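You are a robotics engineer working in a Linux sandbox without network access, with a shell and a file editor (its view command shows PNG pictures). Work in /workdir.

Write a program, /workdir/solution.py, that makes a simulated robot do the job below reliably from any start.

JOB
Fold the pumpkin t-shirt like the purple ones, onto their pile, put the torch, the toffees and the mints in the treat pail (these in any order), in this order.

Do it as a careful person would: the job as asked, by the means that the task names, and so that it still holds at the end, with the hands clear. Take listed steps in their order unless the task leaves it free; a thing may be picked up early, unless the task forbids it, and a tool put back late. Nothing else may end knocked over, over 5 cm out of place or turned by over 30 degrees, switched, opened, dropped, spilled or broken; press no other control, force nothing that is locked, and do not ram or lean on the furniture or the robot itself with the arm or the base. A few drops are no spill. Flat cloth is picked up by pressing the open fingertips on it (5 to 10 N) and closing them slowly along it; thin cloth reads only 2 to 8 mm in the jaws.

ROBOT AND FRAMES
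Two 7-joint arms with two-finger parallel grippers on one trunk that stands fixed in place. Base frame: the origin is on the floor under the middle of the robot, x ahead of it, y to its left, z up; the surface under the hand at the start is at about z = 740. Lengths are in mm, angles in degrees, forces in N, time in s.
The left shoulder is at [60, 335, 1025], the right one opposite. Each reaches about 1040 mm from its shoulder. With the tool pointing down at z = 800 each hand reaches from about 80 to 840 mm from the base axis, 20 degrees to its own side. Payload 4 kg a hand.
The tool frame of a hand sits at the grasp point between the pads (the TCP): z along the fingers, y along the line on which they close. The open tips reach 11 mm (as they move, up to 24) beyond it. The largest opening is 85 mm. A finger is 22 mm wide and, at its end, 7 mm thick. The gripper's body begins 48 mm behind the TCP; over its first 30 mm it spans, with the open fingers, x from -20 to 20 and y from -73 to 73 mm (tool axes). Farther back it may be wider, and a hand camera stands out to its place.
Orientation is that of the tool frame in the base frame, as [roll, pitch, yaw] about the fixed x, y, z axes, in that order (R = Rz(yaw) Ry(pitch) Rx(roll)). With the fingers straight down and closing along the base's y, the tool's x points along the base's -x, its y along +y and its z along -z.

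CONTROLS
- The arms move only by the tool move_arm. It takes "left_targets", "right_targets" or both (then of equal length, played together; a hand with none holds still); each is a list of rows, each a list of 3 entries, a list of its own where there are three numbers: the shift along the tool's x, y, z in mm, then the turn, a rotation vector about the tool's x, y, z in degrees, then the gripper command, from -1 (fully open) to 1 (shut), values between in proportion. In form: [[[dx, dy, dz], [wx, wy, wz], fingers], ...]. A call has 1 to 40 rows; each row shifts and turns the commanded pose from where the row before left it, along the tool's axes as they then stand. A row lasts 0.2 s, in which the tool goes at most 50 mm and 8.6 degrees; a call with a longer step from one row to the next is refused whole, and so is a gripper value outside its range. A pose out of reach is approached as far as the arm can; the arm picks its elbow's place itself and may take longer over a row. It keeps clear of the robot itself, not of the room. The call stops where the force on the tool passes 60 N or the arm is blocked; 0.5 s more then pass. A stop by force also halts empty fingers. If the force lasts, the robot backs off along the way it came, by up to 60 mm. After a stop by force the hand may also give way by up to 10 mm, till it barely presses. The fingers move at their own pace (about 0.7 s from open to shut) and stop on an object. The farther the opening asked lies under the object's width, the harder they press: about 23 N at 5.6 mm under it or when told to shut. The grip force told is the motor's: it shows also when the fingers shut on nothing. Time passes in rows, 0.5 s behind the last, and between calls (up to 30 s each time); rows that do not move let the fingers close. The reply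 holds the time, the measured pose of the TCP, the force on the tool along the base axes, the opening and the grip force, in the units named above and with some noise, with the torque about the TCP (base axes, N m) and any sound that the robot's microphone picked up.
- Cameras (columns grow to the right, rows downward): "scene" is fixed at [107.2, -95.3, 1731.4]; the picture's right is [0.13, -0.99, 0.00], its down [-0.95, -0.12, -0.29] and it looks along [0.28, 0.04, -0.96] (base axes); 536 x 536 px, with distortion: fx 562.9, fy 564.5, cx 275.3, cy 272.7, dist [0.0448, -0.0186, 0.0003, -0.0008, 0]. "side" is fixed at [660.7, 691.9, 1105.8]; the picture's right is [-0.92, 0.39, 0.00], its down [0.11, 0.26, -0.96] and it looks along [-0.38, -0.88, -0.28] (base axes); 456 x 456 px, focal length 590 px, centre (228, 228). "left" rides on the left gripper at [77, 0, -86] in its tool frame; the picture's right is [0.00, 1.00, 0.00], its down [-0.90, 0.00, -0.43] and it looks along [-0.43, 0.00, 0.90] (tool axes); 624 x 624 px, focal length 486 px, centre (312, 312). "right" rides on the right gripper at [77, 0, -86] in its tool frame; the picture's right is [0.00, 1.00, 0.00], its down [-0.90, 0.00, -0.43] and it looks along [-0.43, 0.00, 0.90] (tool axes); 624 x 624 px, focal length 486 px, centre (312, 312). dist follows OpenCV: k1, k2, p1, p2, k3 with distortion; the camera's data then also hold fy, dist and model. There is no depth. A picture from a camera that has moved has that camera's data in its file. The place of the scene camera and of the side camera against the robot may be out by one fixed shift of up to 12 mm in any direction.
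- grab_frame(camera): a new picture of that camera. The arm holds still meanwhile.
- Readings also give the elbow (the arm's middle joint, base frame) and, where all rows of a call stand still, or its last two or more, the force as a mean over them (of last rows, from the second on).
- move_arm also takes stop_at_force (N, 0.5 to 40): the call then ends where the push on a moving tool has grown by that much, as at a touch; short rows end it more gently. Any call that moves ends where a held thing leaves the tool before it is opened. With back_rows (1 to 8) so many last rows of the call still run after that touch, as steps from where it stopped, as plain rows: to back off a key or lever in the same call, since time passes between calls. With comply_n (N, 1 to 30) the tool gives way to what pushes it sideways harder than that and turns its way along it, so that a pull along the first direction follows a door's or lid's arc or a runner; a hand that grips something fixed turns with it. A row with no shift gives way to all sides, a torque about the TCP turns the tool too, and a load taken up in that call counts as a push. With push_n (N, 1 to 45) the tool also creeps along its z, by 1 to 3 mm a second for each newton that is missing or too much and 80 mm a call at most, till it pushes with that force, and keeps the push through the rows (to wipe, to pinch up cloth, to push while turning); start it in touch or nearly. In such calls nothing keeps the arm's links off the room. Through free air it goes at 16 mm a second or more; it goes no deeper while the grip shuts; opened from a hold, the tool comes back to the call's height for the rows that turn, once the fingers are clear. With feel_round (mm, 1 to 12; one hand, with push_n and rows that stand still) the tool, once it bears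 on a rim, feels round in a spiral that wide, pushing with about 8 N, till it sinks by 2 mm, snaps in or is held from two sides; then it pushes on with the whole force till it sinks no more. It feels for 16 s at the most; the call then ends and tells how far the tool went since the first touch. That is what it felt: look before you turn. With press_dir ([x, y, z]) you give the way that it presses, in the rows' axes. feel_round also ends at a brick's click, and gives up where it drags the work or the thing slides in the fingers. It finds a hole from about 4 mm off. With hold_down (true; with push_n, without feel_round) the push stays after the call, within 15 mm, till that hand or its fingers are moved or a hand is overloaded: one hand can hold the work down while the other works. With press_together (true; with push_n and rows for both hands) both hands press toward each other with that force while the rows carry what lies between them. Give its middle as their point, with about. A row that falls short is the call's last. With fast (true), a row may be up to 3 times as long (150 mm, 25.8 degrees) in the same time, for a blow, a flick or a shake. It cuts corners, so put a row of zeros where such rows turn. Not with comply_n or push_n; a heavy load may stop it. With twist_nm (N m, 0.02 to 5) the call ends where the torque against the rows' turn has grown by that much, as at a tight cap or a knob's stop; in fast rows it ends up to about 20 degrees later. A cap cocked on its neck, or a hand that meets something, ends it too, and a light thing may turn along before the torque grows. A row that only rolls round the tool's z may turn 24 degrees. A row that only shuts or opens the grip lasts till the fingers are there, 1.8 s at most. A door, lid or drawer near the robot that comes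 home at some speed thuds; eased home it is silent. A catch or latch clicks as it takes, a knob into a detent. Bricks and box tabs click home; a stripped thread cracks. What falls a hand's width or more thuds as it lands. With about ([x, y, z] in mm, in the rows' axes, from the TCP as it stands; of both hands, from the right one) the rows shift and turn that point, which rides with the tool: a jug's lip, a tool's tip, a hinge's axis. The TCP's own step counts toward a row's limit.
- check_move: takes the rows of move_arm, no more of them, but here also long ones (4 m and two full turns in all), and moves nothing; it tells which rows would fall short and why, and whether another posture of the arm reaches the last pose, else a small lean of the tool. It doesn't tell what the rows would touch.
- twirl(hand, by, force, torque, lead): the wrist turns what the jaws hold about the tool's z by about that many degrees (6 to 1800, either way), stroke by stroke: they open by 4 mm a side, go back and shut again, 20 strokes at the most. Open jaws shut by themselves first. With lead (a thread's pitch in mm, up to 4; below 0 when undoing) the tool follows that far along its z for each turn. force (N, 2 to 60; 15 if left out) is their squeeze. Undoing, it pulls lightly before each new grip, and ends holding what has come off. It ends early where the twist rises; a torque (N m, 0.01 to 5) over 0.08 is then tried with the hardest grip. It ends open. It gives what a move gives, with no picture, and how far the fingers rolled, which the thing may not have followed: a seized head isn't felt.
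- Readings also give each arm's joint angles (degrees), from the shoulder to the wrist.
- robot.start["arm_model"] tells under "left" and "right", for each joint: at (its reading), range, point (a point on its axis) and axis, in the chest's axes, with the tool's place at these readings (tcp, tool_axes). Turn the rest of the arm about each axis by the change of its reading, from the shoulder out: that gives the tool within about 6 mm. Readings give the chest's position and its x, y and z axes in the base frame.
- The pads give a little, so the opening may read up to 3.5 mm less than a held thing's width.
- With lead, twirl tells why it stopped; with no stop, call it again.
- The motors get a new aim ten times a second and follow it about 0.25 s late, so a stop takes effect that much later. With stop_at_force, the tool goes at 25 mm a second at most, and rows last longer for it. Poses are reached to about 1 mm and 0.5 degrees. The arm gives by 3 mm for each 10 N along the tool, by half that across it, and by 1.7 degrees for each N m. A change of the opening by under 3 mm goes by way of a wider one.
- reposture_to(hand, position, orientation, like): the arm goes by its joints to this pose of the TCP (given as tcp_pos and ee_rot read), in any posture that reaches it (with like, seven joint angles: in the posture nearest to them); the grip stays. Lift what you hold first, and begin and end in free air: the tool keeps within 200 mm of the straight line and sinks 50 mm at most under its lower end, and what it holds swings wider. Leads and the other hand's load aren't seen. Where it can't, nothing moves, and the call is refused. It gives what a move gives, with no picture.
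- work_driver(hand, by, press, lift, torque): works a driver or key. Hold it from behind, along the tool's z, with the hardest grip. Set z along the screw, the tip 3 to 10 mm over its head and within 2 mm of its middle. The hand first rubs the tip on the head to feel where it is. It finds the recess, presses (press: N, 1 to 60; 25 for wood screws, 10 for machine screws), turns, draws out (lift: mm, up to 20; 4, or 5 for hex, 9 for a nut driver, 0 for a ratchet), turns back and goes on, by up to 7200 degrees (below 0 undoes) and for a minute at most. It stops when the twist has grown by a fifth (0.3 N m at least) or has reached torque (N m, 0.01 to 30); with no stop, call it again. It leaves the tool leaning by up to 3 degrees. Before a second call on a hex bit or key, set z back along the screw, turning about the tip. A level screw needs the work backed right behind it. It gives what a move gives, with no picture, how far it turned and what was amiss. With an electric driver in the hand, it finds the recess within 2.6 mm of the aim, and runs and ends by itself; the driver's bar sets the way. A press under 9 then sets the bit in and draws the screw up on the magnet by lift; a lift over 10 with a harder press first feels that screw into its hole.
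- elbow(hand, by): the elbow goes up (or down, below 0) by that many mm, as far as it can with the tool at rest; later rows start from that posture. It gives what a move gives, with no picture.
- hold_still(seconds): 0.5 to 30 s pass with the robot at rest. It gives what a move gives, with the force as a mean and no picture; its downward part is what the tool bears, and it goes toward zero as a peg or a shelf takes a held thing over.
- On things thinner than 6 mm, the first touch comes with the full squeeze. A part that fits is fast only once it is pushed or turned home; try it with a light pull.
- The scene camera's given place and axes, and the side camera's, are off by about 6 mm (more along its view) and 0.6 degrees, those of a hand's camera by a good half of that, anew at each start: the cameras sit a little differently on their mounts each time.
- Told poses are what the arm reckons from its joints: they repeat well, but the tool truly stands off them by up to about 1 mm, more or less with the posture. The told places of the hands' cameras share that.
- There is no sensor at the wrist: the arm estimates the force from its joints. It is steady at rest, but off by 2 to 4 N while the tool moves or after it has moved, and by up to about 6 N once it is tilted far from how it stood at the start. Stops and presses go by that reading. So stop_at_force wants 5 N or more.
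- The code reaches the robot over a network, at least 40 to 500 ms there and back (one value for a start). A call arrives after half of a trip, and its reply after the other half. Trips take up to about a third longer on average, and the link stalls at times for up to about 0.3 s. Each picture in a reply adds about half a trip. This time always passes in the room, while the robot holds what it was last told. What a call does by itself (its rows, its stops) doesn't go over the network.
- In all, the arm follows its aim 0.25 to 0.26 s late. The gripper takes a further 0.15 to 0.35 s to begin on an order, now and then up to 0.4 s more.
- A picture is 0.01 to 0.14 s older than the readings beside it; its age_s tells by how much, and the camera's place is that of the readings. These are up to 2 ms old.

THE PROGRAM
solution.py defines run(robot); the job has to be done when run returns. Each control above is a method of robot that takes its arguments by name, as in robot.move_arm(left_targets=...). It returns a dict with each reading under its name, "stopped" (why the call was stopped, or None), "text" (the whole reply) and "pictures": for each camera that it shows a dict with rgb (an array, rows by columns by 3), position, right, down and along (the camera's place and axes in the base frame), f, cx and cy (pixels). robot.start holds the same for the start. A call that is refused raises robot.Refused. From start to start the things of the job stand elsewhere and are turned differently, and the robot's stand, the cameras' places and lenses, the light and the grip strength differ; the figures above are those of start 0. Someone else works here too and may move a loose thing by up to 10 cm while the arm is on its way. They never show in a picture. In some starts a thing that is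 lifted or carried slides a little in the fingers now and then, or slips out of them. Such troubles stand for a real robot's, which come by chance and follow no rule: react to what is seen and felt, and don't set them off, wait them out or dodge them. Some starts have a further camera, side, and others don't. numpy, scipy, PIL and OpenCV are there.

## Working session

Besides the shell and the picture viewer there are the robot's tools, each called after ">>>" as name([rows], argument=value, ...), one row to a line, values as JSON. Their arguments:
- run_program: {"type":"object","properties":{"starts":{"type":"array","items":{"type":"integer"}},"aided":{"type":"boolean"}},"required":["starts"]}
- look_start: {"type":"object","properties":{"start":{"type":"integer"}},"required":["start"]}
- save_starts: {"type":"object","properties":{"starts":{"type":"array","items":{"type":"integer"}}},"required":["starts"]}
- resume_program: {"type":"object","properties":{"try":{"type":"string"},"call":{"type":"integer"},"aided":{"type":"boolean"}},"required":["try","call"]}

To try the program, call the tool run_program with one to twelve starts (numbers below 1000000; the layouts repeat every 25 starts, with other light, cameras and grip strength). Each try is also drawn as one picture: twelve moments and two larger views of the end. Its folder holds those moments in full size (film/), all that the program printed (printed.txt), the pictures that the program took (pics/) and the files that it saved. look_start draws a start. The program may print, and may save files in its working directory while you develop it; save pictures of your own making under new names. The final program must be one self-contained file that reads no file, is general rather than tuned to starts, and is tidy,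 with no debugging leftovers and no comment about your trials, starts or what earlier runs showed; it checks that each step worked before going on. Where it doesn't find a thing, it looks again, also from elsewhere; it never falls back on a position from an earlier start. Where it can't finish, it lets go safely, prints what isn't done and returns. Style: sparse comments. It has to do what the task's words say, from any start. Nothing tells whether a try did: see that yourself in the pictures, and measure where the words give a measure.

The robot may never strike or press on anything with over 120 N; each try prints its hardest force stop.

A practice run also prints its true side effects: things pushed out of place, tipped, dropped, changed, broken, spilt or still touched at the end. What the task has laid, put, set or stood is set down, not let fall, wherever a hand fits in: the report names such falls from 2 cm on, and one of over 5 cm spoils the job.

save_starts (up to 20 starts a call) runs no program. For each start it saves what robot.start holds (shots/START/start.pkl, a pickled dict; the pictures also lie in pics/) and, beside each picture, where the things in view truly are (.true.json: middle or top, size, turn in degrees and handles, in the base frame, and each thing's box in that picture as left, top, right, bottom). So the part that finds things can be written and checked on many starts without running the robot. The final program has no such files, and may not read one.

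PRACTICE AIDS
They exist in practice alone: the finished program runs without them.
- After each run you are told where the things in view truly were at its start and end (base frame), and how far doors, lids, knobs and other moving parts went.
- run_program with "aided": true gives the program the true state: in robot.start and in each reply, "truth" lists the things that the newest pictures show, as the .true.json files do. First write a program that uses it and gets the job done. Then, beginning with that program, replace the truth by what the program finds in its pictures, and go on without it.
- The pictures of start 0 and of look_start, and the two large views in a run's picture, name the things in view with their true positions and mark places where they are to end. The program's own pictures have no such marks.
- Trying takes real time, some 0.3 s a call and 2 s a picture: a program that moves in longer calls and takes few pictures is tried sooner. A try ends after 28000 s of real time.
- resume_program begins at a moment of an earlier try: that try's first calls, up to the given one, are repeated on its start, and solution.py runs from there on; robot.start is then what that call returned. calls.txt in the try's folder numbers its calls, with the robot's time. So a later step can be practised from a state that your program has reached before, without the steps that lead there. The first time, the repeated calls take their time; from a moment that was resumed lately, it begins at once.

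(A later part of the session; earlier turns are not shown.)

```bash
cd /workdir; cat dev/p0_head.py dev/p1_motion.py dev/p5_run.py; cat dev/ecommon.py dev/e21.py dev/dbg.py dev/mk.sh dev/sl.sh dev/cl.py
```

```text
"""Folds the pumpkin t-shirt onto the pile of purple ones, then puts the treats in the pail."""
import heapq
import itertools
import math
from collections import namedtuple

import cv2
import numpy as np
from scipy import ndimage, optimize
from scipy.spatial.transform import Rotation as Rot

# ---------------------------------------------------------------- geometry

TABLE = 740.0
UP = np.array([0.0, 0.0, 1.0])


class Failed(Exception):
    pass


def vec(*parts):
    return np.hstack(parts).astype(float)


def unit(degrees):
    return np.array([math.cos(math.radians(degrees)), math.sin(math.radians(degrees))])


def heading(v):
    return math.degrees(math.atan2(v[1], v[0]))


def wrap(angle, period=360.0):
    return (angle + period / 2) % period - period / 2


def norm(v):
    return float(np.linalg.norm(v))


def furthest(points, angle):
    if not len(points):
        raise Failed("the shirt does not lie as expected")
    return points[np.argmax(points @ unit(angle))]


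def off_segment(point, a, b):
    t = np.clip((point - a) @ (b - a) / max((b - a) @ (b - a), 1e-9), 0, 1)
    return norm(a + t * (b - a) - point)


class Frame(namedtuple("Frame", "origin angle")):
    def axes(self):
        return np.array([unit(self.angle), unit(self.angle + 90)])

    def local(self, points):
        return (np.asarray(points, float) - self.origin) @ self.axes().T

    def world(self, *point):
        return self.origin + vec(*point) @ self.axes()


# ---------------------------------------------------------------- arms

HANDS = ("left", "right")
SIDE = {"left": 1, "right": -1}
SHOULDER = {"left": np.array([60.0, 335.0, 1025.0]), "right": np.array([60.0, -335.0, 1025.0])}
UPPER_ARM, FOREARM, WRIST, TIP = 421.0, 314.0, 310.0, 24.0
CAMERA, CAMERA_TILT = np.array([77.0, 0.0, -86.0]), 25.5
OPEN = 85.0


def tip_reach(gap):
    """How far the fingertips stand beyond the TCP at this opening."""
    return math.sqrt(56.7 ** 2 - (gap / 2 - 5.5) ** 2) - 32.0


class Pose(namedtuple("Pose", "tip yaw lean gap")):
    """Place of the shut fingertips, heading of the camera side, lean of the fingers, opening."""

    def rot(self):
        tilt = Rot.from_rotvec([self.lean[1], -self.lean[0], 0.0], degrees=True)
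        return tilt * Rot.from_euler("xz", [180.0, self.yaw], degrees=True)

    def axis(self):
        c, s = unit(norm(self.lean))
        return vec(s * unit(heading(self.lean)), -c)

    def tcp(self):
        return self.tip - TIP * self.axis()

    def but(self, **changes):
        return self._replace(**changes)

    def moved(self, *shift):
        return self._replace(tip=self.tip + vec(*shift))

    def opened(self, gap):
        """The same place for the fingertips at another opening."""
        return self._replace(tip=self.tip + (TIP - tip_reach(gap)) * self.axis(), gap=gap)

    def toward(self, other, t):
        return Pose(*(a + (b - a) * t for a, b in zip(self, other)))

    def distance(self, other):
        return norm(self.tip - other.tip) + abs(self.yaw - other.yaw) + norm(self.lean - other.lean)


def pose(tip, yaw=0.0, lean=(0.0, 0.0), gap=0.0):
    return Pose(vec(tip), float(yaw), vec(lean), float(gap))


def azimuth(hand, point):
    return heading(np.asarray(point)[:2] - SHOULDER[hand][:2])


def reaches(hand, p):
    """Whether the arm gets there with the elbow up and some room to its limits."""
    arm = p.tip - (TIP + WRIST) * p.axis() - SHOULDER[hand]
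    d = norm(arm)
    if not 268.0 < d < 712.0 or abs(p.yaw - azimuth(hand, p.tip)) > 155.0:
        return False
    along = arm / d
    above = UP - along * along[2]
    a = (UPPER_ARM ** 2 - FOREARM ** 2 + d * d) / (2 * d)
    elbow = along * a + above / norm(above) * math.sqrt(UPPER_ARM ** 2 - a * a)
    return (arm - elbow) @ p.axis() > FOREARM * math.cos(math.radians(107.0))


def within_reach(hand, p, way=None, most=76.0):
    """The pose, leant along the heading `way` as little as its reach demands."""
    way = unit(azimuth(hand, p.tip) if way is None else way)
    for extra in sorted(np.arange(-40.0, 76.0, 2.5), key=abs):
        leant = p.but(lean=p.lean + way * extra)
        if norm(leant.lean) <= most and reaches(hand, leant):
            return leant
    raise Failed(f"the {hand} hand cannot reach {np.round(p.tip)}")


def look_pose(hand, target, height, yaw=None, tilt=0.0, above=9.0):
    """Puts the camera `height` over the table with the target `above` degrees over the picture's middle."""
    ray = vec(math.sin(math.radians(above - CAMERA_TILT)), 0, math.cos(math.radians(above - CAMERA_TILT)))
    way = azimuth(hand, target)
    yaw = way if yaw is None else yaw
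    for extra in sorted(np.arange(-30.0, 50.0, 2.0), key=abs):
        p = pose((0, 0, 0), yaw, unit(yaw) * (CAMERA_TILT + tilt) + unit(way) * extra, OPEN)
        sight = p.rot().apply(ray)
        camera = vec(target[:2], TABLE) + sight * height / sight[2]
        p = p.but(tip=camera - p.tcp() - p.rot().apply(CAMERA))
        if reaches(hand, p):
            return p
    raise Failed(f"the {hand} hand cannot look at {np.round(target)}")


class Body:
    """The two arms, moved through absolute poses, and the cameras."""

    def __init__(self, robot):
        self.robot = robot
        self.state = robot.start
        self.tips = {hand: [] for hand in HANDS}
        self.aim = {}
        for hand in HANDS:
            yaw = azimuth(hand, self.state[hand + "_tcp_pos"]) - SIDE[hand] * self.state[hand + "_joint angles"][6]
            self.aim[hand] = self.measured(hand, pose((0, 0, 0), yaw, gap=min(self.gap(hand), OPEN)))

    def gap(self, hand):
        return self.state[hand + "_finger_gap"]

    def measured(self, hand, like):
        rot = Rot.from_euler("xyz", self.state[hand + "_ee_rot"], degrees=True)
        axis = rot.apply(UP)
        lean = unit(heading(axis)) * math.degrees(math.acos(np.clip(-axis[2], -1, 1)))
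        upright = Rot.from_rotvec([-lean[1], lean[0], 0.0], degrees=True) * rot
        yaw = like.yaw + wrap(heading(upright.apply([1.0, 0.0, 0.0])) - like.yaw)
        return pose(vec(self.state[hand + "_tcp_pos"]) + TIP * axis, yaw, lean, like.gap)

    def paths(self, legs, step):
        """Each leg maps hands to poses; "rows" gives its least duration."""
        now = {h: self.aim[h] for h in HANDS if any(h in leg for leg in legs)}
        paths = {h: [] for h in now}
        for leg in legs:
            rows = leg.get("rows", 1)
            for h, a in now.items():
                b = leg.get(h, a)
                turn = math.hypot(b.yaw - a.yaw, norm(b.lean - a.lean))
                turn = max(turn, math.degrees((a.rot().inv() * b.rot()).magnitude()))
                rows = max(rows, math.ceil(turn / 7.4), math.ceil(norm(b.tcp() - a.tcp()) / step))
            for h, a in now.items():
                now[h] = leg.get(h, a)
                paths[h] += [a.toward(now[h], k / rows) for k in range(1, rows + 1)]
        return paths

    def rows(self, hand, path):
        rows, a = [], self.aim[hand]
        for b in path:
            back = a.rot().inv()
            rows.append([back.apply(b.tcp() - a.tcp()).tolist(), (back * b.rot()).as_rotvec(degrees=True).tolist(),
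                         float(np.clip(1 - 2 * b.gap / OPEN, -1, 1))])
            a = b
        return rows

    def move(self, *legs, step=46.0, **options):
        """Returns whether the hands got to the end of their legs."""
        paths = self.paths(legs, step)
        for first in range(0, len(next(iter(paths.values()))), 40):
            part = {h: path[first:first + 40] for h, path in paths.items()}
            self.state = self.robot.move_arm(**{h + "_targets": self.rows(h, p) for h, p in part.items()}, **options)
            arrived = not self.state["stopped"]
            for h, path in part.items():
                actual = self.measured(h, path[-1])
                short = actual.distance(path[-1]) > 14.0
                if self.state["stopped"]:
                    actual = actual.but(gap=min(path, key=actual.distance).gap)
                exact = not (short or self.state["stopped"] or "out of reach" in self.state["text"])
                self.aim[h] = path[-1] if exact else actual
                arrived = arrived and not short
            if not arrived:
                return False
        return True

    def settle(self, hand, p):
        """Goes to the pose by the joints, with the elbow up and out."""
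        turn = -SIDE[hand] * azimuth(hand, p.tip)
        like = [turn - 45.0, 45.0, -55.0, 85.0, 30.0, 70.0, -turn - SIDE[hand] * p.yaw - 10.0]
        try:
            self.state = self.robot.reposture_to(hand=hand, position=p.tcp().tolist(), like=like,
                                                 orientation=p.rot().as_euler("xyz", degrees=True).tolist())
        except self.robot.Refused:
            return
        self.aim[hand] = self.measured(hand, p.but(gap=self.aim[hand].gap))

    def travel(self, goals):
        """Moves through free air; an arm that is badly bent or does not get there goes by its joints."""
        for hand, p in goals.items():
            q, now = self.state[hand + "_joint angles"], self.aim[hand]
            bent = q[1] < 4.0 or q[0] < -80.0 and now.distance(p) > 150 or q[2] > 0.0 or abs(q[4]) > 125.0
            if (bent or abs(now.yaw - p.yaw) > 185.0) and min(now.tip[2], p.tip[2]) > TABLE + 150:
                self.settle(hand, p)
        if not self.move(goals):
            for hand, p in goals.items():
                if self.aim[hand].distance(p) > 14.0:
                    self.rise([hand], TABLE + 230)
                    self.settle(hand, within_reach(hand, p.moved(0, 0, max(0.0, TABLE + 230 - p.tip[2]))))
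                    if not self.move({hand: p}):
                        raise Failed(f"the {hand} hand does not get to {np.round(p.tip)}")

    def rise(self, hands, z):
        low = {h: self.aim[h] for h in hands if self.aim[h].tip[2] < z - 2}
        if low:
            self.move({h: within_reach(h, p.but(tip=vec(p.tip[:2], z))) for h, p in low.items()})

    def open(self, hands, gap):
        """Opens the fingers on the spot; says whether they got there."""
        here = {h: self.aim[h].but(gap=gap) for h in hands}
        for _ in range(3):
            self.move(here, {**here, "rows": 2})
            if all(self.gap(h) > gap - 2.0 for h in hands):
                return True
        return False

    def picture(self, camera):
        pic = self.robot.grab_frame(camera=camera)["pictures"][camera]
        pic = {**pic, "hand": camera in HANDS}
        if camera not in HANDS:
            return pic
        if self.gap(camera) > OPEN - 1 and len(self.tips[camera]) < 7:
            self.tips[camera] += fingertips(pic)
        return remounted(pic, np.median(self.tips[camera], 0)) if self.tips[camera] else pic




# ---------------------------------------------------------------- the job

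def stand_clear(room):
    """Sets down whatever the hands hold, and takes them away."""
    body = room.body
    for hand in HANDS:
        try:
            if body.aim[hand].gap == 0 and body.gap(hand) > 1.0:
                body.move({hand: within_reach(hand, body.aim[hand].but(tip=vec(body.aim[hand].tip[:2], TABLE + 8)))}, stop_at_force=7.0)
                room.let_go(hand, min(body.gap(hand) + 20.0, OPEN))
            room.use(HANDS[hand == "left"])
        except (Failed, body.robot.Refused):
            continue


def run(robot):
    room = Room(Body(robot))
    undone = ["folding the shirt onto its pile"] + [f"putting the {name} in the pail" for name in TREATS]
    try:
        room.survey()
        area = room.work_area()
        room.make_room(area[1])
        shirt = Shirt(room, area)
        if not shirt.pile_up(shirt.fold()):
            print("Not done: the shirt lies on its pile, but over 25 mm off the pile's size or edges.")
        undone.pop(0)
        room.ready_pail()
        for name in TREATS:
            room.put_in_pail(name)
            undone.pop(0)
    except (Failed, robot.Refused) as reason:
        print(f"Not done: {', '.join(undone)}; {reason}.")
        stand_clear(room)
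        try:
            if room.pail_home is not None:
                room.ready_pail()
        except (Failed, robot.Refused) as reason:
            print(f"Not done: putting the pail back; {reason}.")
    stand_clear(room)
def describe(tag, outline, frame):
    o = frame.local(outline)
    span = [[round(furthest(o[abs(o[:, 0] - s) < 3], k * 90)[1]) for s in (50, 100, 160, 220, 300, 400) if (abs(o[:, 0] - s) < 3).any()] for k in (1, -1)]
    note("SHIRT", tag, frame.origin.round(), f"a{frame.angle:.1f} L{o[:, 0].min():.0f}..{o[:, 0].max():.0f} W{o[:,1].max():.0f},{o[:,1].min():.0f}", span)
def bx(b, g=None):
    return f"{(g.local(b.frame.origin) if g else b.frame.origin).round()} a{b.frame.angle - (g.angle if g else 0):.1f} {b.size[0]:.0f}x{b.size[1]:.0f} f{cv2.contourArea(b.cloth.outline.astype(np.float32)) / np.prod(b.size):.2f}"
_une = unevenness
def unevenness(f, c):
    r = _une(f, c); describe(f"u{r:.1f} A{c.area // 1000}", c.outline, f); return r
_half = Shirt.fold_half
def _lhalf(self, f, o, d): describe("sides", o, f); return _half(self, f, o, d)
Shirt.fold_half = _lhalf
_near = Shirt.packet_near
def _lnear(self, place, level):
    p = _near(self, place, level); g = GOAL[0]
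    note("SHIRT packet", bx(p, g), "purple", len(p.cloth.purple), g and len(p.cloth.purple) and np.percentile(g.local(p.cloth.purple)[:, 1], 1).round()); return p
GOAL = [None]
_sq = Shirt.square_up
def _lsq(self, place, goal):
    GOAL[0] = goal; r = _sq(self, place, goal); note("SHIRT neat", r, goal); return r
Shirt.square_up = _lsq
_fs = Shirt.fold_side
def _lfs(self, f, o, side, *e):
    if side > 0: describe(f"one {np.round(e)}", o, f)
    return _fs(self, f, o, side, *e)
Shirt.fold_side = _lfs
Shirt.packet_near = _lnear
def describe(tag, outline, frame):
    o = frame.local(outline)
    span = [[round(furthest(o[abs(o[:, 0] - s) < 3], k * 90)[1]) for s in (50, 100, 160, 220, 300, 400) if (abs(o[:, 0] - s) < 3).any()] for k in (1, -1)]
    note("SHIRT", tag, frame.origin.round(), f"a{frame.angle:.1f} L{o[:, 0].min():.0f}..{o[:, 0].max():.0f} W{o[:,1].max():.0f},{o[:,1].min():.0f}", span)
def bx(b, g=None):
    return f"{(g.local(b.frame.origin) if g else b.frame.origin).round()} a{b.frame.angle - (g.angle if g else 0):.1f} {b.size[0]:.0f}x{b.size[1]:.0f} f{cv2.contourArea(b.cloth.outline.astype(np.float32)) / np.prod(b.size):.2f}"
_une = unevenness
def unevenness(f, c):
    r = _une(f, c); describe(f"u{r:.1f} A{c.area // 1000}", c.outline, f); return r
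_half = Shirt.fold_half
def _lhalf(self, f, o, d): describe("sides", o, f); return _half(self, f, o, d)
Shirt.fold_half = _lhalf
_near = Shirt.packet_near
def _lnear(self, place, level):
    p = _near(self, place, level); g = GOAL[0]
    note("SHIRT packet", bx(p, g), "purple", len(p.cloth.purple), g and len(p.cloth.purple) and np.percentile(g.local(p.cloth.purple)[:, 1], 1).round()); return p
GOAL = [None]
_sq = Shirt.square_up
def _lsq(self, place, goal):
    GOAL[0] = goal; r = _sq(self, place, goal); note("SHIRT neat", r, goal); return r
Shirt.square_up = _lsq
_fs = Shirt.fold_side
def _lfs(self, f, o, side, *e):
    if side > 0: describe(f"one {np.round(e)}", o, f)
    return _fs(self, f, o, side, *e)
Shirt.fold_side = _lfs
Shirt.packet_near = _lnear

V = (START // 25) % 3
ONTO_PILE = [ONTO_PILE, ([0, 15, 55, 100, 200, 300], [55, 67, 110, 148, 148, 22]), ([0, 15, 55, 110, 200, 300], [55, 67, 90, 100, 100, 22])][V]
Shirt.short = 22.0 if START % 25 in (6, 20, 16, 8) else 0.0
import time, pickle, os, re
_LOG = open("log.txt", "w")
def note(*a):
    print(*a, file=_LOG, flush=True)
np.set_printoptions(suppress=True, precision=1, linewidth=220)
START = int(re.search(r"start(\d+)", os.getcwd()).group(1)) if re.search(r"start(\d+)", os.getcwd()) else -1
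_T0 = time.time(); _N = [0]
def _wrap_robot(robot):
    class R:
        Refused = robot.Refused
        start = robot.start
        calls = 0
        def __getattr__(self, k):
            def call(**kw):
                R.calls += 1
                try:
                    r = getattr(robot, k)(**kw)
                except robot.Refused as e:
                    note("  REFUSED", k, str(e)[:200]); raise
                if k == "grab_frame": R.truth = r.get("truth")
                return r
            return call
    return R()
def _who():
    import sys
    f, names = sys._getframe(2), []
    while f and len(names) < 3:
        if f.f_code.co_name[0] not in "_<" and f.f_code.co_name != "run": names.append(f.f_code.co_name)
        f = f.f_back
    return "<".join(names)
def log(b, tag, hands):
    s = b.state
    out = []
    for h in hands:
        m = b.measured(h, b.aim[h])
        out.append(f"{h[0]}:{np.round(m.tip).astype(int).tolist()} y{m.yaw:.0f} l{np.round(m.lean).astype(int).tolist()} F{s[h+'_wrist_force']} g{s[h+'_finger_gap']} j{np.round(s[h+'_joint angles']).astype(int).tolist()}".replace(", ", ","))
    extra = [l for l in s["text"].split("\n") if "out of reach" in l or "stopped" in l or "sound" in l or "clear" in l or "meet" in l]
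    note(f"#{b.robot.calls} [{s['clock']:.1f} {time.time()-_T0:.0f}s] {tag}", *out, *["!! " + e[:200] for e in extra], "STOP " + str(s["stopped"])[:150] if s["stopped"] else "")
_init = Body.__init__
def _linit(self, robot): _init(self, _wrap_robot(robot))
Body.__init__ = _linit
_picture = Body.picture
def _saved(self, camera):
    p = _picture(self, camera)
    _N[0] += 1
    with open(f"v{_N[0]:03d}_{camera}.pkl", "wb") as f:
        pickle.dump({"pic": p, "s": {"truth": self.robot.truth}, "who": _who()}, f)
    note(f"#{self.robot.calls} pic {_N[0]} {camera} {_who()}")
    return p
Body.picture = _saved
_move = Body.move
def _logged(self, *a, **k):
    r = _move(self, *a, **k)
    log(self, _who() + ("" if r else " SHORT"), [h for h in HANDS if any(h in leg for leg in a)])
    return r
Body.move = _logged
_settle = Body.settle
def _lsettle(self, hand, p):
    _settle(self, hand, p)
    log(self, "settle<" + _who(), [hand])
Body.settle = _lsettle
_find = find
def find(pic, name):
    t = _find(pic, name)
    if t and _who().startswith(("locate", "still", "xx")): note("   find", name, t.place, round(t.turn), [s is t.shape for s in SHAPES[name]].index(True), t.trust)
    return t

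_rim = rim_in
def rim_in(pic, guess):
    r = _rim(pic, guess); note("   rim", guess, r); return r
cd /workdir; cat dev/p0_head.py dev/p1_motion.py dev/p2_vision.py dev/p3_room.py dev/p4_shirt.py dev/p5_run.py dev/dbg.py dev/$1.py > solution.py; python3 -m py_compile solution.py; date
for d in /workdir/runs/$1*; do echo ${d##*/}; grep SHIRT $d/log.txt | grep -v -e goal -e unfurled | sed 's/np.float64//g; s/Frame(origin=array//; s/SHIRT //; s/, /,/g' | sed -E 's/([0-9]\.[0-9])[0-9]+/\1/g' | cut -c1-200; done
"""montage of the shirt looks: cl.py RUN size starts [columns]"""
import sys,os,glob,pickle; sys.path.insert(0,'/workdir/dev')
exec(''.join(open(f'/workdir/dev/{n}.py').read() for n in ('p0_head','p1_motion','p2_vision')))
from mont import mont
def ortho(pics,c,z,half,size):
    k=np.linspace(half,-half,size); y,x=np.meshgrid(c[1]+k,c[0]+k); g=np.stack([x,y,np.full_like(x,z)],-1)
    L=[cv2.remap(p['rgb'],project(p,g).astype(np.float32),None,cv2.INTER_LINEAR) for p in pics]
    return np.where((y>c[1])[...,None],L[0],L[-1])[...,::-1]
def axis(p,z): return on_level(p,[(312,312-486*math.tan(math.radians(9 if z<760 else 5)))],740)[0]
def looks(r):
    ds=[(os.path.basename(f)[1:4],pickle.load(open(f,'rb'))) for f in sorted(glob.glob(r+'/v*pkl'))]
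    out=[]
    for i,(n,d) in enumerate(ds):
        w=d['who']
        if w.startswith('look_at') and 'unfurl' not in w: out.append((n,[d['pic']],axis(d['pic'],795),795,180))
        elif w.split('<')[0]=='look' and i+1<len(ds) and ds[i+1][1]['who']==w and d['pic']['position'][1]>ds[i+1][1]['pic']['position'][1]:
            ps=[d['pic'],ds[i+1][1]['pic']]; out.append((n,ps,(axis(ps[0],742)+axis(ps[1],742))/2,743,270))
    return out
if __name__=='__main__':
    run,size=sys.argv[1],int(sys.argv[2]); sel=eval(sys.argv[3]) if len(sys.argv)>3 and sys.argv[3]!='all' else None
    pick=eval(sys.argv[4]) if len(sys.argv)>4 else None; per=int(sys.argv[5]) if len(sys.argv)>5 else 1
    rows=[]
    for r in sorted(glob.glob(f'/workdir/runs/{run}_*'),key=lambda r:int(r.split('start')[-1])):
        k=int(r.split('start')[-1])
        if sel and k not in sel: continue
        L=looks(r)
        if pick: L=[L[i] for i in pick if -len(L)<=i<len(L)]
        rows.append([(f'{k} {n}',ortho(ps,c,z,h,size)) for n,ps,c,z,h in L])
    w=max(map(len,rows)); cells=[c for r in rows for c in r+[('',np.zeros((9,9,3),np.uint8))]*(w-len(r))]
    cv2.imwrite('/workdir/viz/m.png',mont([c[1] for c in cells],w*per,size,[c[0] for c in cells]))
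```

```bash
cd /workdir; sh dev/sl.sh 028; for k in 1952 2093; do echo == $k; grep -n -B8 -A8 SHORT runs/028_start$k/log.txt | cut -c1-330 | head -60; done
```

```text
028_start1805
u8.0 A142 [ 452. -131.] a-3.3 L-3..447 W203,-240 [[139,202,190,152,157,157],[-146,-232,-217,-155,-157,-157]]
u5.0 A144 [ 443. -145.] a-0.3 L-2..446 W208,-247 [[137,207,177,154,154,150],[-155,-241,-221,-160,-159,-160]]
one [86. 91.] [ 443. -145.] a-0.3 L6..459 W206,-89 [[121,206,179,151,149,146],[-70,-74,-77,-83,-86,-88]]
sides [ 443. -145.] a-0.3 L9..463 W111,-83 [[108,110,98,97,95,91],[-68,-73,-75,-80,-82,-80]]
packet [ 775. -134.] a2.7 213x196 f0.9 purple 0 None
packet [ 664. -134.] a-1.9 219x192 f0.9 purple 0 None
packet [-0. -2.] a5.6 214x199 f0.9 purple 101 43.0
neat True ([ 652.3,-831.3]),angle=(0.3))
028_start1849
u20.0 A135 [350.  28.] a-4.5 L-4..445 W201,-222 [[134,197,166,154,160,161],[-142,-222,-194,-145,-148,-148]]
u25.1 A133 [340.  17.] a-0.8 L-5..451 W192,-231 [[114,181,161,136,147,159],[-145,-227,-202,-147,-150,-152]]
u7.7 A141 [340.  28.] a-2.2 L-2..446 W213,-223 [[146,212,180,160,157,154],[-165,-213,-178,-155,-157,-157]]
one [74. 74.] [340.  28.] a-2.2 L-0..448 W213,-110 [[145,212,181,159,156,152],[-110,-106,-103,-103,-104,-103]]
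sides [340.  28.] a-2.2 L1..453 W97,-109 [[93,93,91,88,83,78],[-109,-105,-101,-100,-100,-97]]
packet [675.   7.] a-4.9 228x215 f0.8 purple 0 None
packet [477.   7.] a-2.9 228x208 f0.8 purple 0 None
packet [18. 42.] a22.5 223x312 f0.6 purple 5674 -83.0
neat False ([ 453. ,-531.9]),angle=(-0.2))
028_start1856
u22.4 A133 [356.  62.] a-0.7 L-0..431 W194,-232 [[142,188,166,151,152,162],[-140,-232,-213,-157,-157,-155]]
u7.4 A142 [357.  64.] a-1.0 L-1..449 W198,-243 [[140,193,171,154,155,153],[-144,-238,-215,-158,-158,-160]]
one [80. 80.] [357.  64.] a-1.0 L6..458 W196,-95 [[123,195,171,149,147,145],[-80,-82,-87,-91,-94,-94]]
sides [357.  64.] a-1.0 L13..463 W82,-90 [[65,81,81,81,79,77],[-76,-80,-86,-89,-90,-86]]
sides [357.  64.] a-1.0 L7..454 W85,-89 [[77,85,83,83,80,78],[-83,-83,-85,-88,-88,-85]]
sides [357.  64.] a-1.0 L-3..441 W84,-88 [[79,84,82,84,81,79],[-84,-84,-86,-88,-87,-82]]
packet [692.  54.] a0.7 221x185 f0.8 purple 0 None
packet [537.  43.] a1.8 217x181 f0.9 purple 0 None
packet [565.  42.] a-0.9 227x183 f0.9 purple 0 None
packet [ 5. 12.] a-6.0 222x191 f0.9 purple 3131 -97.0
packet [ 7. -7.] a-3.0 223x198 f0.9 purple 181 -96.0
neat True ([ 554.1,-333.8]),angle=(-0.6))
028_start1895
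u9.3 A143 [348. -65.] a2.0 L-0..451 W231,-240 [[140,221,209,152,147,153],[-148,-237,-216,-159,-157,-156]]
u5.8 A144 [347. -60.] a2.1 L-1..441 W241,-242 [[145,228,218,154,151,152],[-152,-238,-217,-159,-159,-159]]
one [76. 81.] [347. -60.] a2.1 L1..451 W241,-101 [[144,227,218,155,150,148],[-81,-84,-86,-88,-91,-96]]
sides [347. -60.] a2.1 L5..458 W83,-87 [[80,83,79,80,78,75],[-79,-82,-84,-86,-86,-87]]
sides [347. -60.] a2.1 L-11..437 W88,-84 [[85,88,84,86,84,77],[-80,-79,-81,-82,-84,-84]]
sides [347. -60.] a2.1 L-18..420 W89,-82 [[86,88,87,89,87,81],[-76,-78,-80,-81,-81,-79]]
packet [671. -46.] a0.0 232x193 f0.9 purple 0 None
packet [489. -59.] a1.5 225x189 f0.9 purple 0 None
packet [489. -59.] a1.5 225x189 f0.9 purple 0 None
packet [489. -59.] a1.5 226x190 f0.9 purple 0 None
packet [489. -59.] a1.5 226x189 f0.9 purple 0 None
packet [491. -59.] a1.5 227x190 f0.9 purple 0 None
028_start1916
u2.6 A146 [394.  81.] a3.4 L-2..448 W218,-242 [[146,213,181,157,154,152],[-149,-242,-219,-167,-167,-167]]
one [88. 83.] [394.  81.] a3.4 L1..454 W218,-87 [[142,215,182,155,150,147],[-83,-84,-83,-87,-86,-87]]
sides [394.  81.] a3.4 L5..456 W106,-83 [[106,101,93,94,93,86],[-82,-82,-80,-83,-80,-79]]
sides [394.  81.] a3.4 L-10..441 W107,-83 [[106,102,95,95,94,86],[-83,-82,-80,-82,-80,-80]]
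sides [394.  81.] a3.4 L-29..424 W106,-84 [[105,101,97,98,96,88],[-84,-80,-79,-80,-77,-76]]
packet [716. 109.] a3.7 230x188 f0.9 purple 0 None
packet [598.  97.] a-6.3 227x185 f0.9 purple 0 None
packet [ 1. 18.] a2.1 220x201 f0.8 purple 1045 -86.0
packet [4. 1.] a-2.1 213x214 f0.8 purple 362 -13.0
neat False ([ 600.2,-287.4]),angle=(0.2))
028_start1933
u6.6 A143 [344.   4.] a-0.6 L-0..447 W197,-246 [[147,194,170,154,150,147],[-152,-238,-222,-163,-161,-158]]
one [80. 77.] [344.   4.] a-0.6 L2..451 W197,-96 [[140,195,170,152,148,145],[-86,-88,-91,-95,-95,-91]]
sides [344.   4.] a-0.6 L2..455 W86,-92 [[75,86,82,81,78,76],[-86,-87,-90,-92,-89,-82]]
sides [344.   4.] a-0.6 L-7..441 W87,-93 [[82,86,85,84,79,76],[-91,-92,-90,-92,-88,-80]]
sides [344.   4.] a-0.6 L-18..432 W88,-94 [[84,87,87,88,84,81],[-92,-92,-88,-88,-84,-74]]
packet [672.   3.] a-1.9 231x193 f0.8 purple 0 None
packet [467.   2.] a-2.7 227x189 f0.8 purple 0 None
packet [17. 67.] a26.3 211x303 f0.7 purple 6189 -83.0
neat False ([ 450. ,-433.6]),angle=(2.7))
028_start1952
028_start1986
u25.1 A132 [356. -40.] a-2.6 L-3..432 W203,-229 [[121,203,186,152,153,151],[-149,-217,-208,-152,-153,-155]]
u10.8 A139 [345. -41.] a-1.3 L-4..440 W207,-240 [[140,205,175,154,152,150],[-158,-235,-213,-157,-158,-157]]
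u10.5 A140 [348. -49.] a-0.8 L-6..447 W212,-217 [[145,209,180,158,156,152],[-161,-213,-185,-156,-159,-159]]
one [74. 92.] [348. -49.] a-0.8 L-7..444 W212,-115 [[142,209,180,158,153,150],[-62,-71,-79,-88,-94,-109]]
sides [348. -49.] a-0.8 L-2..449 W117,-104 [[109,110,103,96,82,74],[-60,-70,-77,-83,-85,-95]]
sides [348. -49.] a-0.8 L-13..435 W124,-104 [[122,117,106,101,88,76],[-66,-71,-78,-85,-88,-101]]
packet [679. -57.] a-3.9 224x211 f0.8 purple 0 None
packet [468. -57.] a-4.2 224x208 f0.8 purple 0 None
packet [4. 3.] a1.2 208x221 f0.8 purple 1047 -36.0
neat False ([ 454.4,-733.5]),angle=(-0.8))
028_start2003
u8.0 A142 [356. 147.] a0.8 L-0..449 W196,-239 [[148,191,167,150,151,148],[-141,-220,-219,-160,-161,-162]]
u5.6 A143 [358. 149.] a1.3 L-0..449 W200,-241 [[148,197,171,155,152,153],[-145,-228,-218,-159,-160,-160]]
one [87. 85.] [358. 149.] a1.3 L2..459 W199,-88 [[144,197,172,155,152,152],[-72,-78,-84,-86,-88,-87]]
sides [358. 149.] a1.3 L4..461 W90,-84 [[87,90,87,87,87,83],[-71,-77,-82,-84,-82,-78]]
sides [358. 149.] a1.3 L-1..450 W88,-86 [[86,88,85,86,87,82],[-73,-80,-85,-85,-83,-79]]
sides [358. 149.] a1.3 L-7..436 W90,-86 [[84,85,85,88,89,86],[-78,-83,-86,-85,-82,-75]]
packet [683. 159.] a2.2 219x180 f0.9 purple 0 None
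packet [546. 148.] a-0.7 222x178 f0.9 purple 0 None
packet [ 4. -4.] a-2.2 225x186 f0.8 purple 245 77.0
neat True ([ 549.9,-236.2]),angle=(2.1))
028_start2037
u30.6 A132 [ 343. -112.] a1.2 L-4..454 W190,-217 [[114,154,190,126,138,146],[-124,-217,-203,-151,-149,-155]]
u8.6 A145 [ 340. -105.] a1.6 L-0..451 W231,-241 [[134,219,207,149,149,151],[-152,-239,-214,-160,-160,-161]]
one [80. 78.] [ 340. -105.] a1.6 L7..461 W232,-95 [[118,210,215,147,142,140],[-83,-86,-89,-90,-91,-95]]
sides [ 340. -105.] a1.6 L10..467 W80,-88 [[64,74,71,71,75,79],[-83,-85,-87,-87,-84,-83]]
sides [ 340. -105.] a1.6 L4..452 W82,-89 [[68,74,73,75,76,81],[-86,-87,-87,-86,-84,-79]]
packet [673. -91.] a5.2 206x183 f0.9 purple 0 None
packet [512. -94.] a0.4 208x184 f0.8 purple 0 None
packet [11. -3.] a-2.3 223x185 f0.8 purple 662 -44.0
neat True ([ 502.4,-536.2]),angle=(0.4))
028_start2059
u23.9 A134 [401.  19.] a-2.7 L-1..435 W231,-236 [[129,216,212,146,143,156],[-139,-218,-215,-151,-147,-144]]
u9.7 A140 [396.   7.] a-2.1 L-0..449 W201,-213 [[151,195,175,159,156,156],[-147,-212,-182,-156,-156,-156]]
one [76. 74.] [396.   7.] a-2.1 L2..452 W199,-113 [[144,195,174,155,151,149],[-112,-112,-107,-104,-100,-98]]
sides [396.   7.] a-2.1 L4..454 W79,-113 [[63,78,75,77,73,67],[-111,-111,-105,-101,-94,-87]]
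packet [730. -13.] a-1.4 208x202 f0.9 purple 0 None
packet [616. -11.] a0.0 215x193 f0.9 purple 0 None
packet [ 8. -0.] a-0.2 214x211 f0.9 purple 187 -49.0
neat True ([ 604.1,-583.1]),angle=(0.2))
028_start2093
== 1952
70-#61 pic 15 left locate<shift_pail<make_room
71-   find pail [718.3 370.8] 0 0 2
72-#62 [93.8 142s] travel<use<look_at l:[446,640,1166] y0 l[29,0] F[-0.8,-2.9,-0.8] g85.1 j[-84,13,-40,76,-13,74,48] 
73-#63 [97.9 146s] settle<travel<look_at<heap_grips r:[568,-207,1038] y14 l[25,6] F[1.4,0.6,-0.8] g85.1 j[-30,20,-59,96,28,50,-22] 
74-#64 [98.7 148s] travel<look_at<heap_grips r:[568,-207,1038] y14 l[25,6] F[1.9,0.7,-0.5] g85.1 j[-30,20,-59,96,28,50,-22] 
75-#65 pic 16 right look_at<heap_grips<spread
76-  REFUSED reposture_to it found no way there; nothing moved
77-#66 [98.7 149s] settle<travel<pinch<lay_by_sleeves l:[446,641,1166] y0 l[29,0] F[-1.3,-1.7,-1.2] g85.1 j[-84,13,-40,76,-12,74,48] 
78:#67 [103.9 155s] travel<pinch<lay_by_sleeves SHORT l:[561,-134,915] y-31 l[18,-16] F[-3.3,19.5,3.6] g40.3 j[20,46,-45,75,45,50,-42] 
79:#68 [104.8 157s] rise<travel<pinch SHORT l:[560,-142,960] y-32 l[17,-12] F[-1.5,5.9,-6.8] g40.3 j[24,47,-46,64,44,64,-37] 
80-  REFUSED reposture_to it found no way there; nothing moved
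81-#69 [104.8 157s] settle<travel<pinch<lay_by_sleeves l:[560,-142,960] y-32 l[17,-12] F[-1.5,5.9,-6.8] g40.3 j[24,47,-46,64,44,64,-37] 
82:#70 [105.9 159s] travel<pinch<lay_by_sleeves SHORT l:[559,-140,925] y-31 l[16,-11] F[3.4,4.3,11.5] g40.3 j[25,48,-44,67,44,60,-39] 
83:#71 [110.3 164s] travel<use<stand_clear SHORT l:[443,632,1185] y-1 l[29,1] F[-0.4,-2.0,-0.4] g85.1 j[-76,9,-28,76,-17,76,52] 
84-#72 [113.9 169s] settle<travel<use<stand_clear l:[446,640,1167] y-0 l[29,0] F[2.1,-1.1,-0.3] g85.1 j[-102,23,-74,75,7,74,33] 
85-#73 [114.6 170s] travel<use<stand_clear l:[446,640,1166] y0 l[28,0] F[1.7,-1.1,0.2] g85.1 j[-102,23,-74,75,7,73,33] 
86-#74 [117.3 173s] travel<use<stand_clear r:[446,-641,1166] y-0 l[29,0] F[-0.3,1.5,-0.1] g85.1 j[-102,24,-76,75,8,73,32] 
87-#75 [121.1 178s] settle<travel<locate<shift_pail l:[636,366,987] y3 l[25,1] F[0.3,-0.3,-0.7] g85.1 j[-37,29,-50,92,35,46,-27] 
88-#76 [121.9 179s] travel<locate<shift_pail l:[637,366,989] y3 l[25,1] F[0.5,-0.4,-1.9] g85.1 j[-37,29,-50,92,35,47,-27] 
89-#77 pic 17 left locate<shift_pail<ready_pail
90-   find pail [718.3 370.6] 0 0 2
91-#78 [123.8 183s] travel<still_there<shift_pail l:[732,442,922] y-10 l[4,-5] F[-0.3,-2.5,0.0] g85.1 j[-23,62,-48,34,36,89,9] 
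== 2093
82-#71 pic 17 left locate<shift_pail<make_room
83-   find pail [721.8 372.1] 0 0 2
84-#72 [127.0 193s] travel<use<look_at l:[450,640,1166] y-0 l[28,0] F[0.8,2.0,1.0] g85.1 j[-97,19,-64,75,0,73,38] 
85-#73 [131.5 198s] settle<travel<look_at<heap_grips r:[619,-320,1038] y1 l[25,0] F[-0.9,-0.4,0.8] g85.1 j[-36,24,-55,90,31,53,-24] 
86-#74 [132.5 200s] travel<look_at<heap_grips r:[619,-320,1037] y2 l[25,1] F[0.2,0.3,1.1] g85.1 j[-37,25,-55,90,31,53,-23] 
87-#75 pic 18 right look_at<heap_grips<spread
88-  REFUSED reposture_to it found no way there; nothing moved
89-#76 [132.5 202s] settle<travel<pinch<lay_by_sleeves l:[449,641,1166] y-0 l[28,0] F[-1.1,2.0,1.2] g85.1 j[-97,19,-64,75,0,73,38] 
90:#77 [139.3 210s] travel<pinch<lay_by_sleeves SHORT l:[625,-248,922] y-33 l[17,-16] F[7.5,10.6,9.7] g39.6 j[36,64,-45,31,45,70,-26] 
91:#78 [140.5 212s] rise<travel<pinch SHORT l:[619,-249,954] y-33 l[18,-15] F[9.7,2.9,-2.3] g39.6 j[39,63,-44,28,45,74,-25] 
92-  REFUSED reposture_to it found no way there; nothing moved
93-#79 [140.5 212s] settle<travel<pinch<lay_by_sleeves l:[619,-249,954] y-33 l[18,-15] F[9.7,2.9,-2.3] g39.6 j[39,63,-44,28,45,74,-25] 
94:#80 [141.8 214s] travel<pinch<lay_by_sleeves SHORT l:[621,-252,932] y-34 l[18,-15] F[10.1,4.7,16.8] g39.6 j[39,64,-42,30,45,71,-26] 
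95:#81 [146.9 221s] travel<use<stand_clear SHORT l:[434,625,1182] y-1 l[31,2] F[0.4,0.7,-0.1] g84.8 j[-68,6,-15,80,-23,74,57] 
96-#82 [150.6 226s] settle<travel<use<stand_clear l:[446,640,1167] y-0 l[28,0] F[-1.7,2.1,-1.7] g85.1 j[-101,23,-74,75,7,74,33] 
97-#83 [151.6 228s] travel<use<stand_clear l:[446,639,1166] y0 l[29,0] F[-1.9,2.2,-0.4] g84.8 j[-102,23,-74,75,7,73,33] 
98-#84 [154.2 231s] travel<use<stand_clear r:[446,-641,1165] y0 l[28,0] F[-0.7,1.3,-0.2] g85.1 j[-102,25,-78,75,10,74,31] 
99-#85 [158.4 236s] settle<travel<locate<shift_pail l:[640,367,987] y3 l[25,2] F[-1.3,2.4,-1.5] g84.8 j[-36,29,-49,92,36,47,-28] 
100-#86 [159.4 239s] travel<locate<shift_pail l:[640,367,987] y3 l[25,1] F[-1.1,2.8,-1.5] g84.8 j[-37,29,-50,92,35,46,-27] 
101-#87 pic 19 left locate<shift_pail<ready_pail
102-   find pail [722.  372.2] 1 0 2
103-#88 [162.2 244s] travel<still_there<shift_pail l:[718,444,922] y4 l[0,-6] F[-1.7,2.4,2.3] g85.1 j[-22,62,-43,29,32,95,-2] 
```

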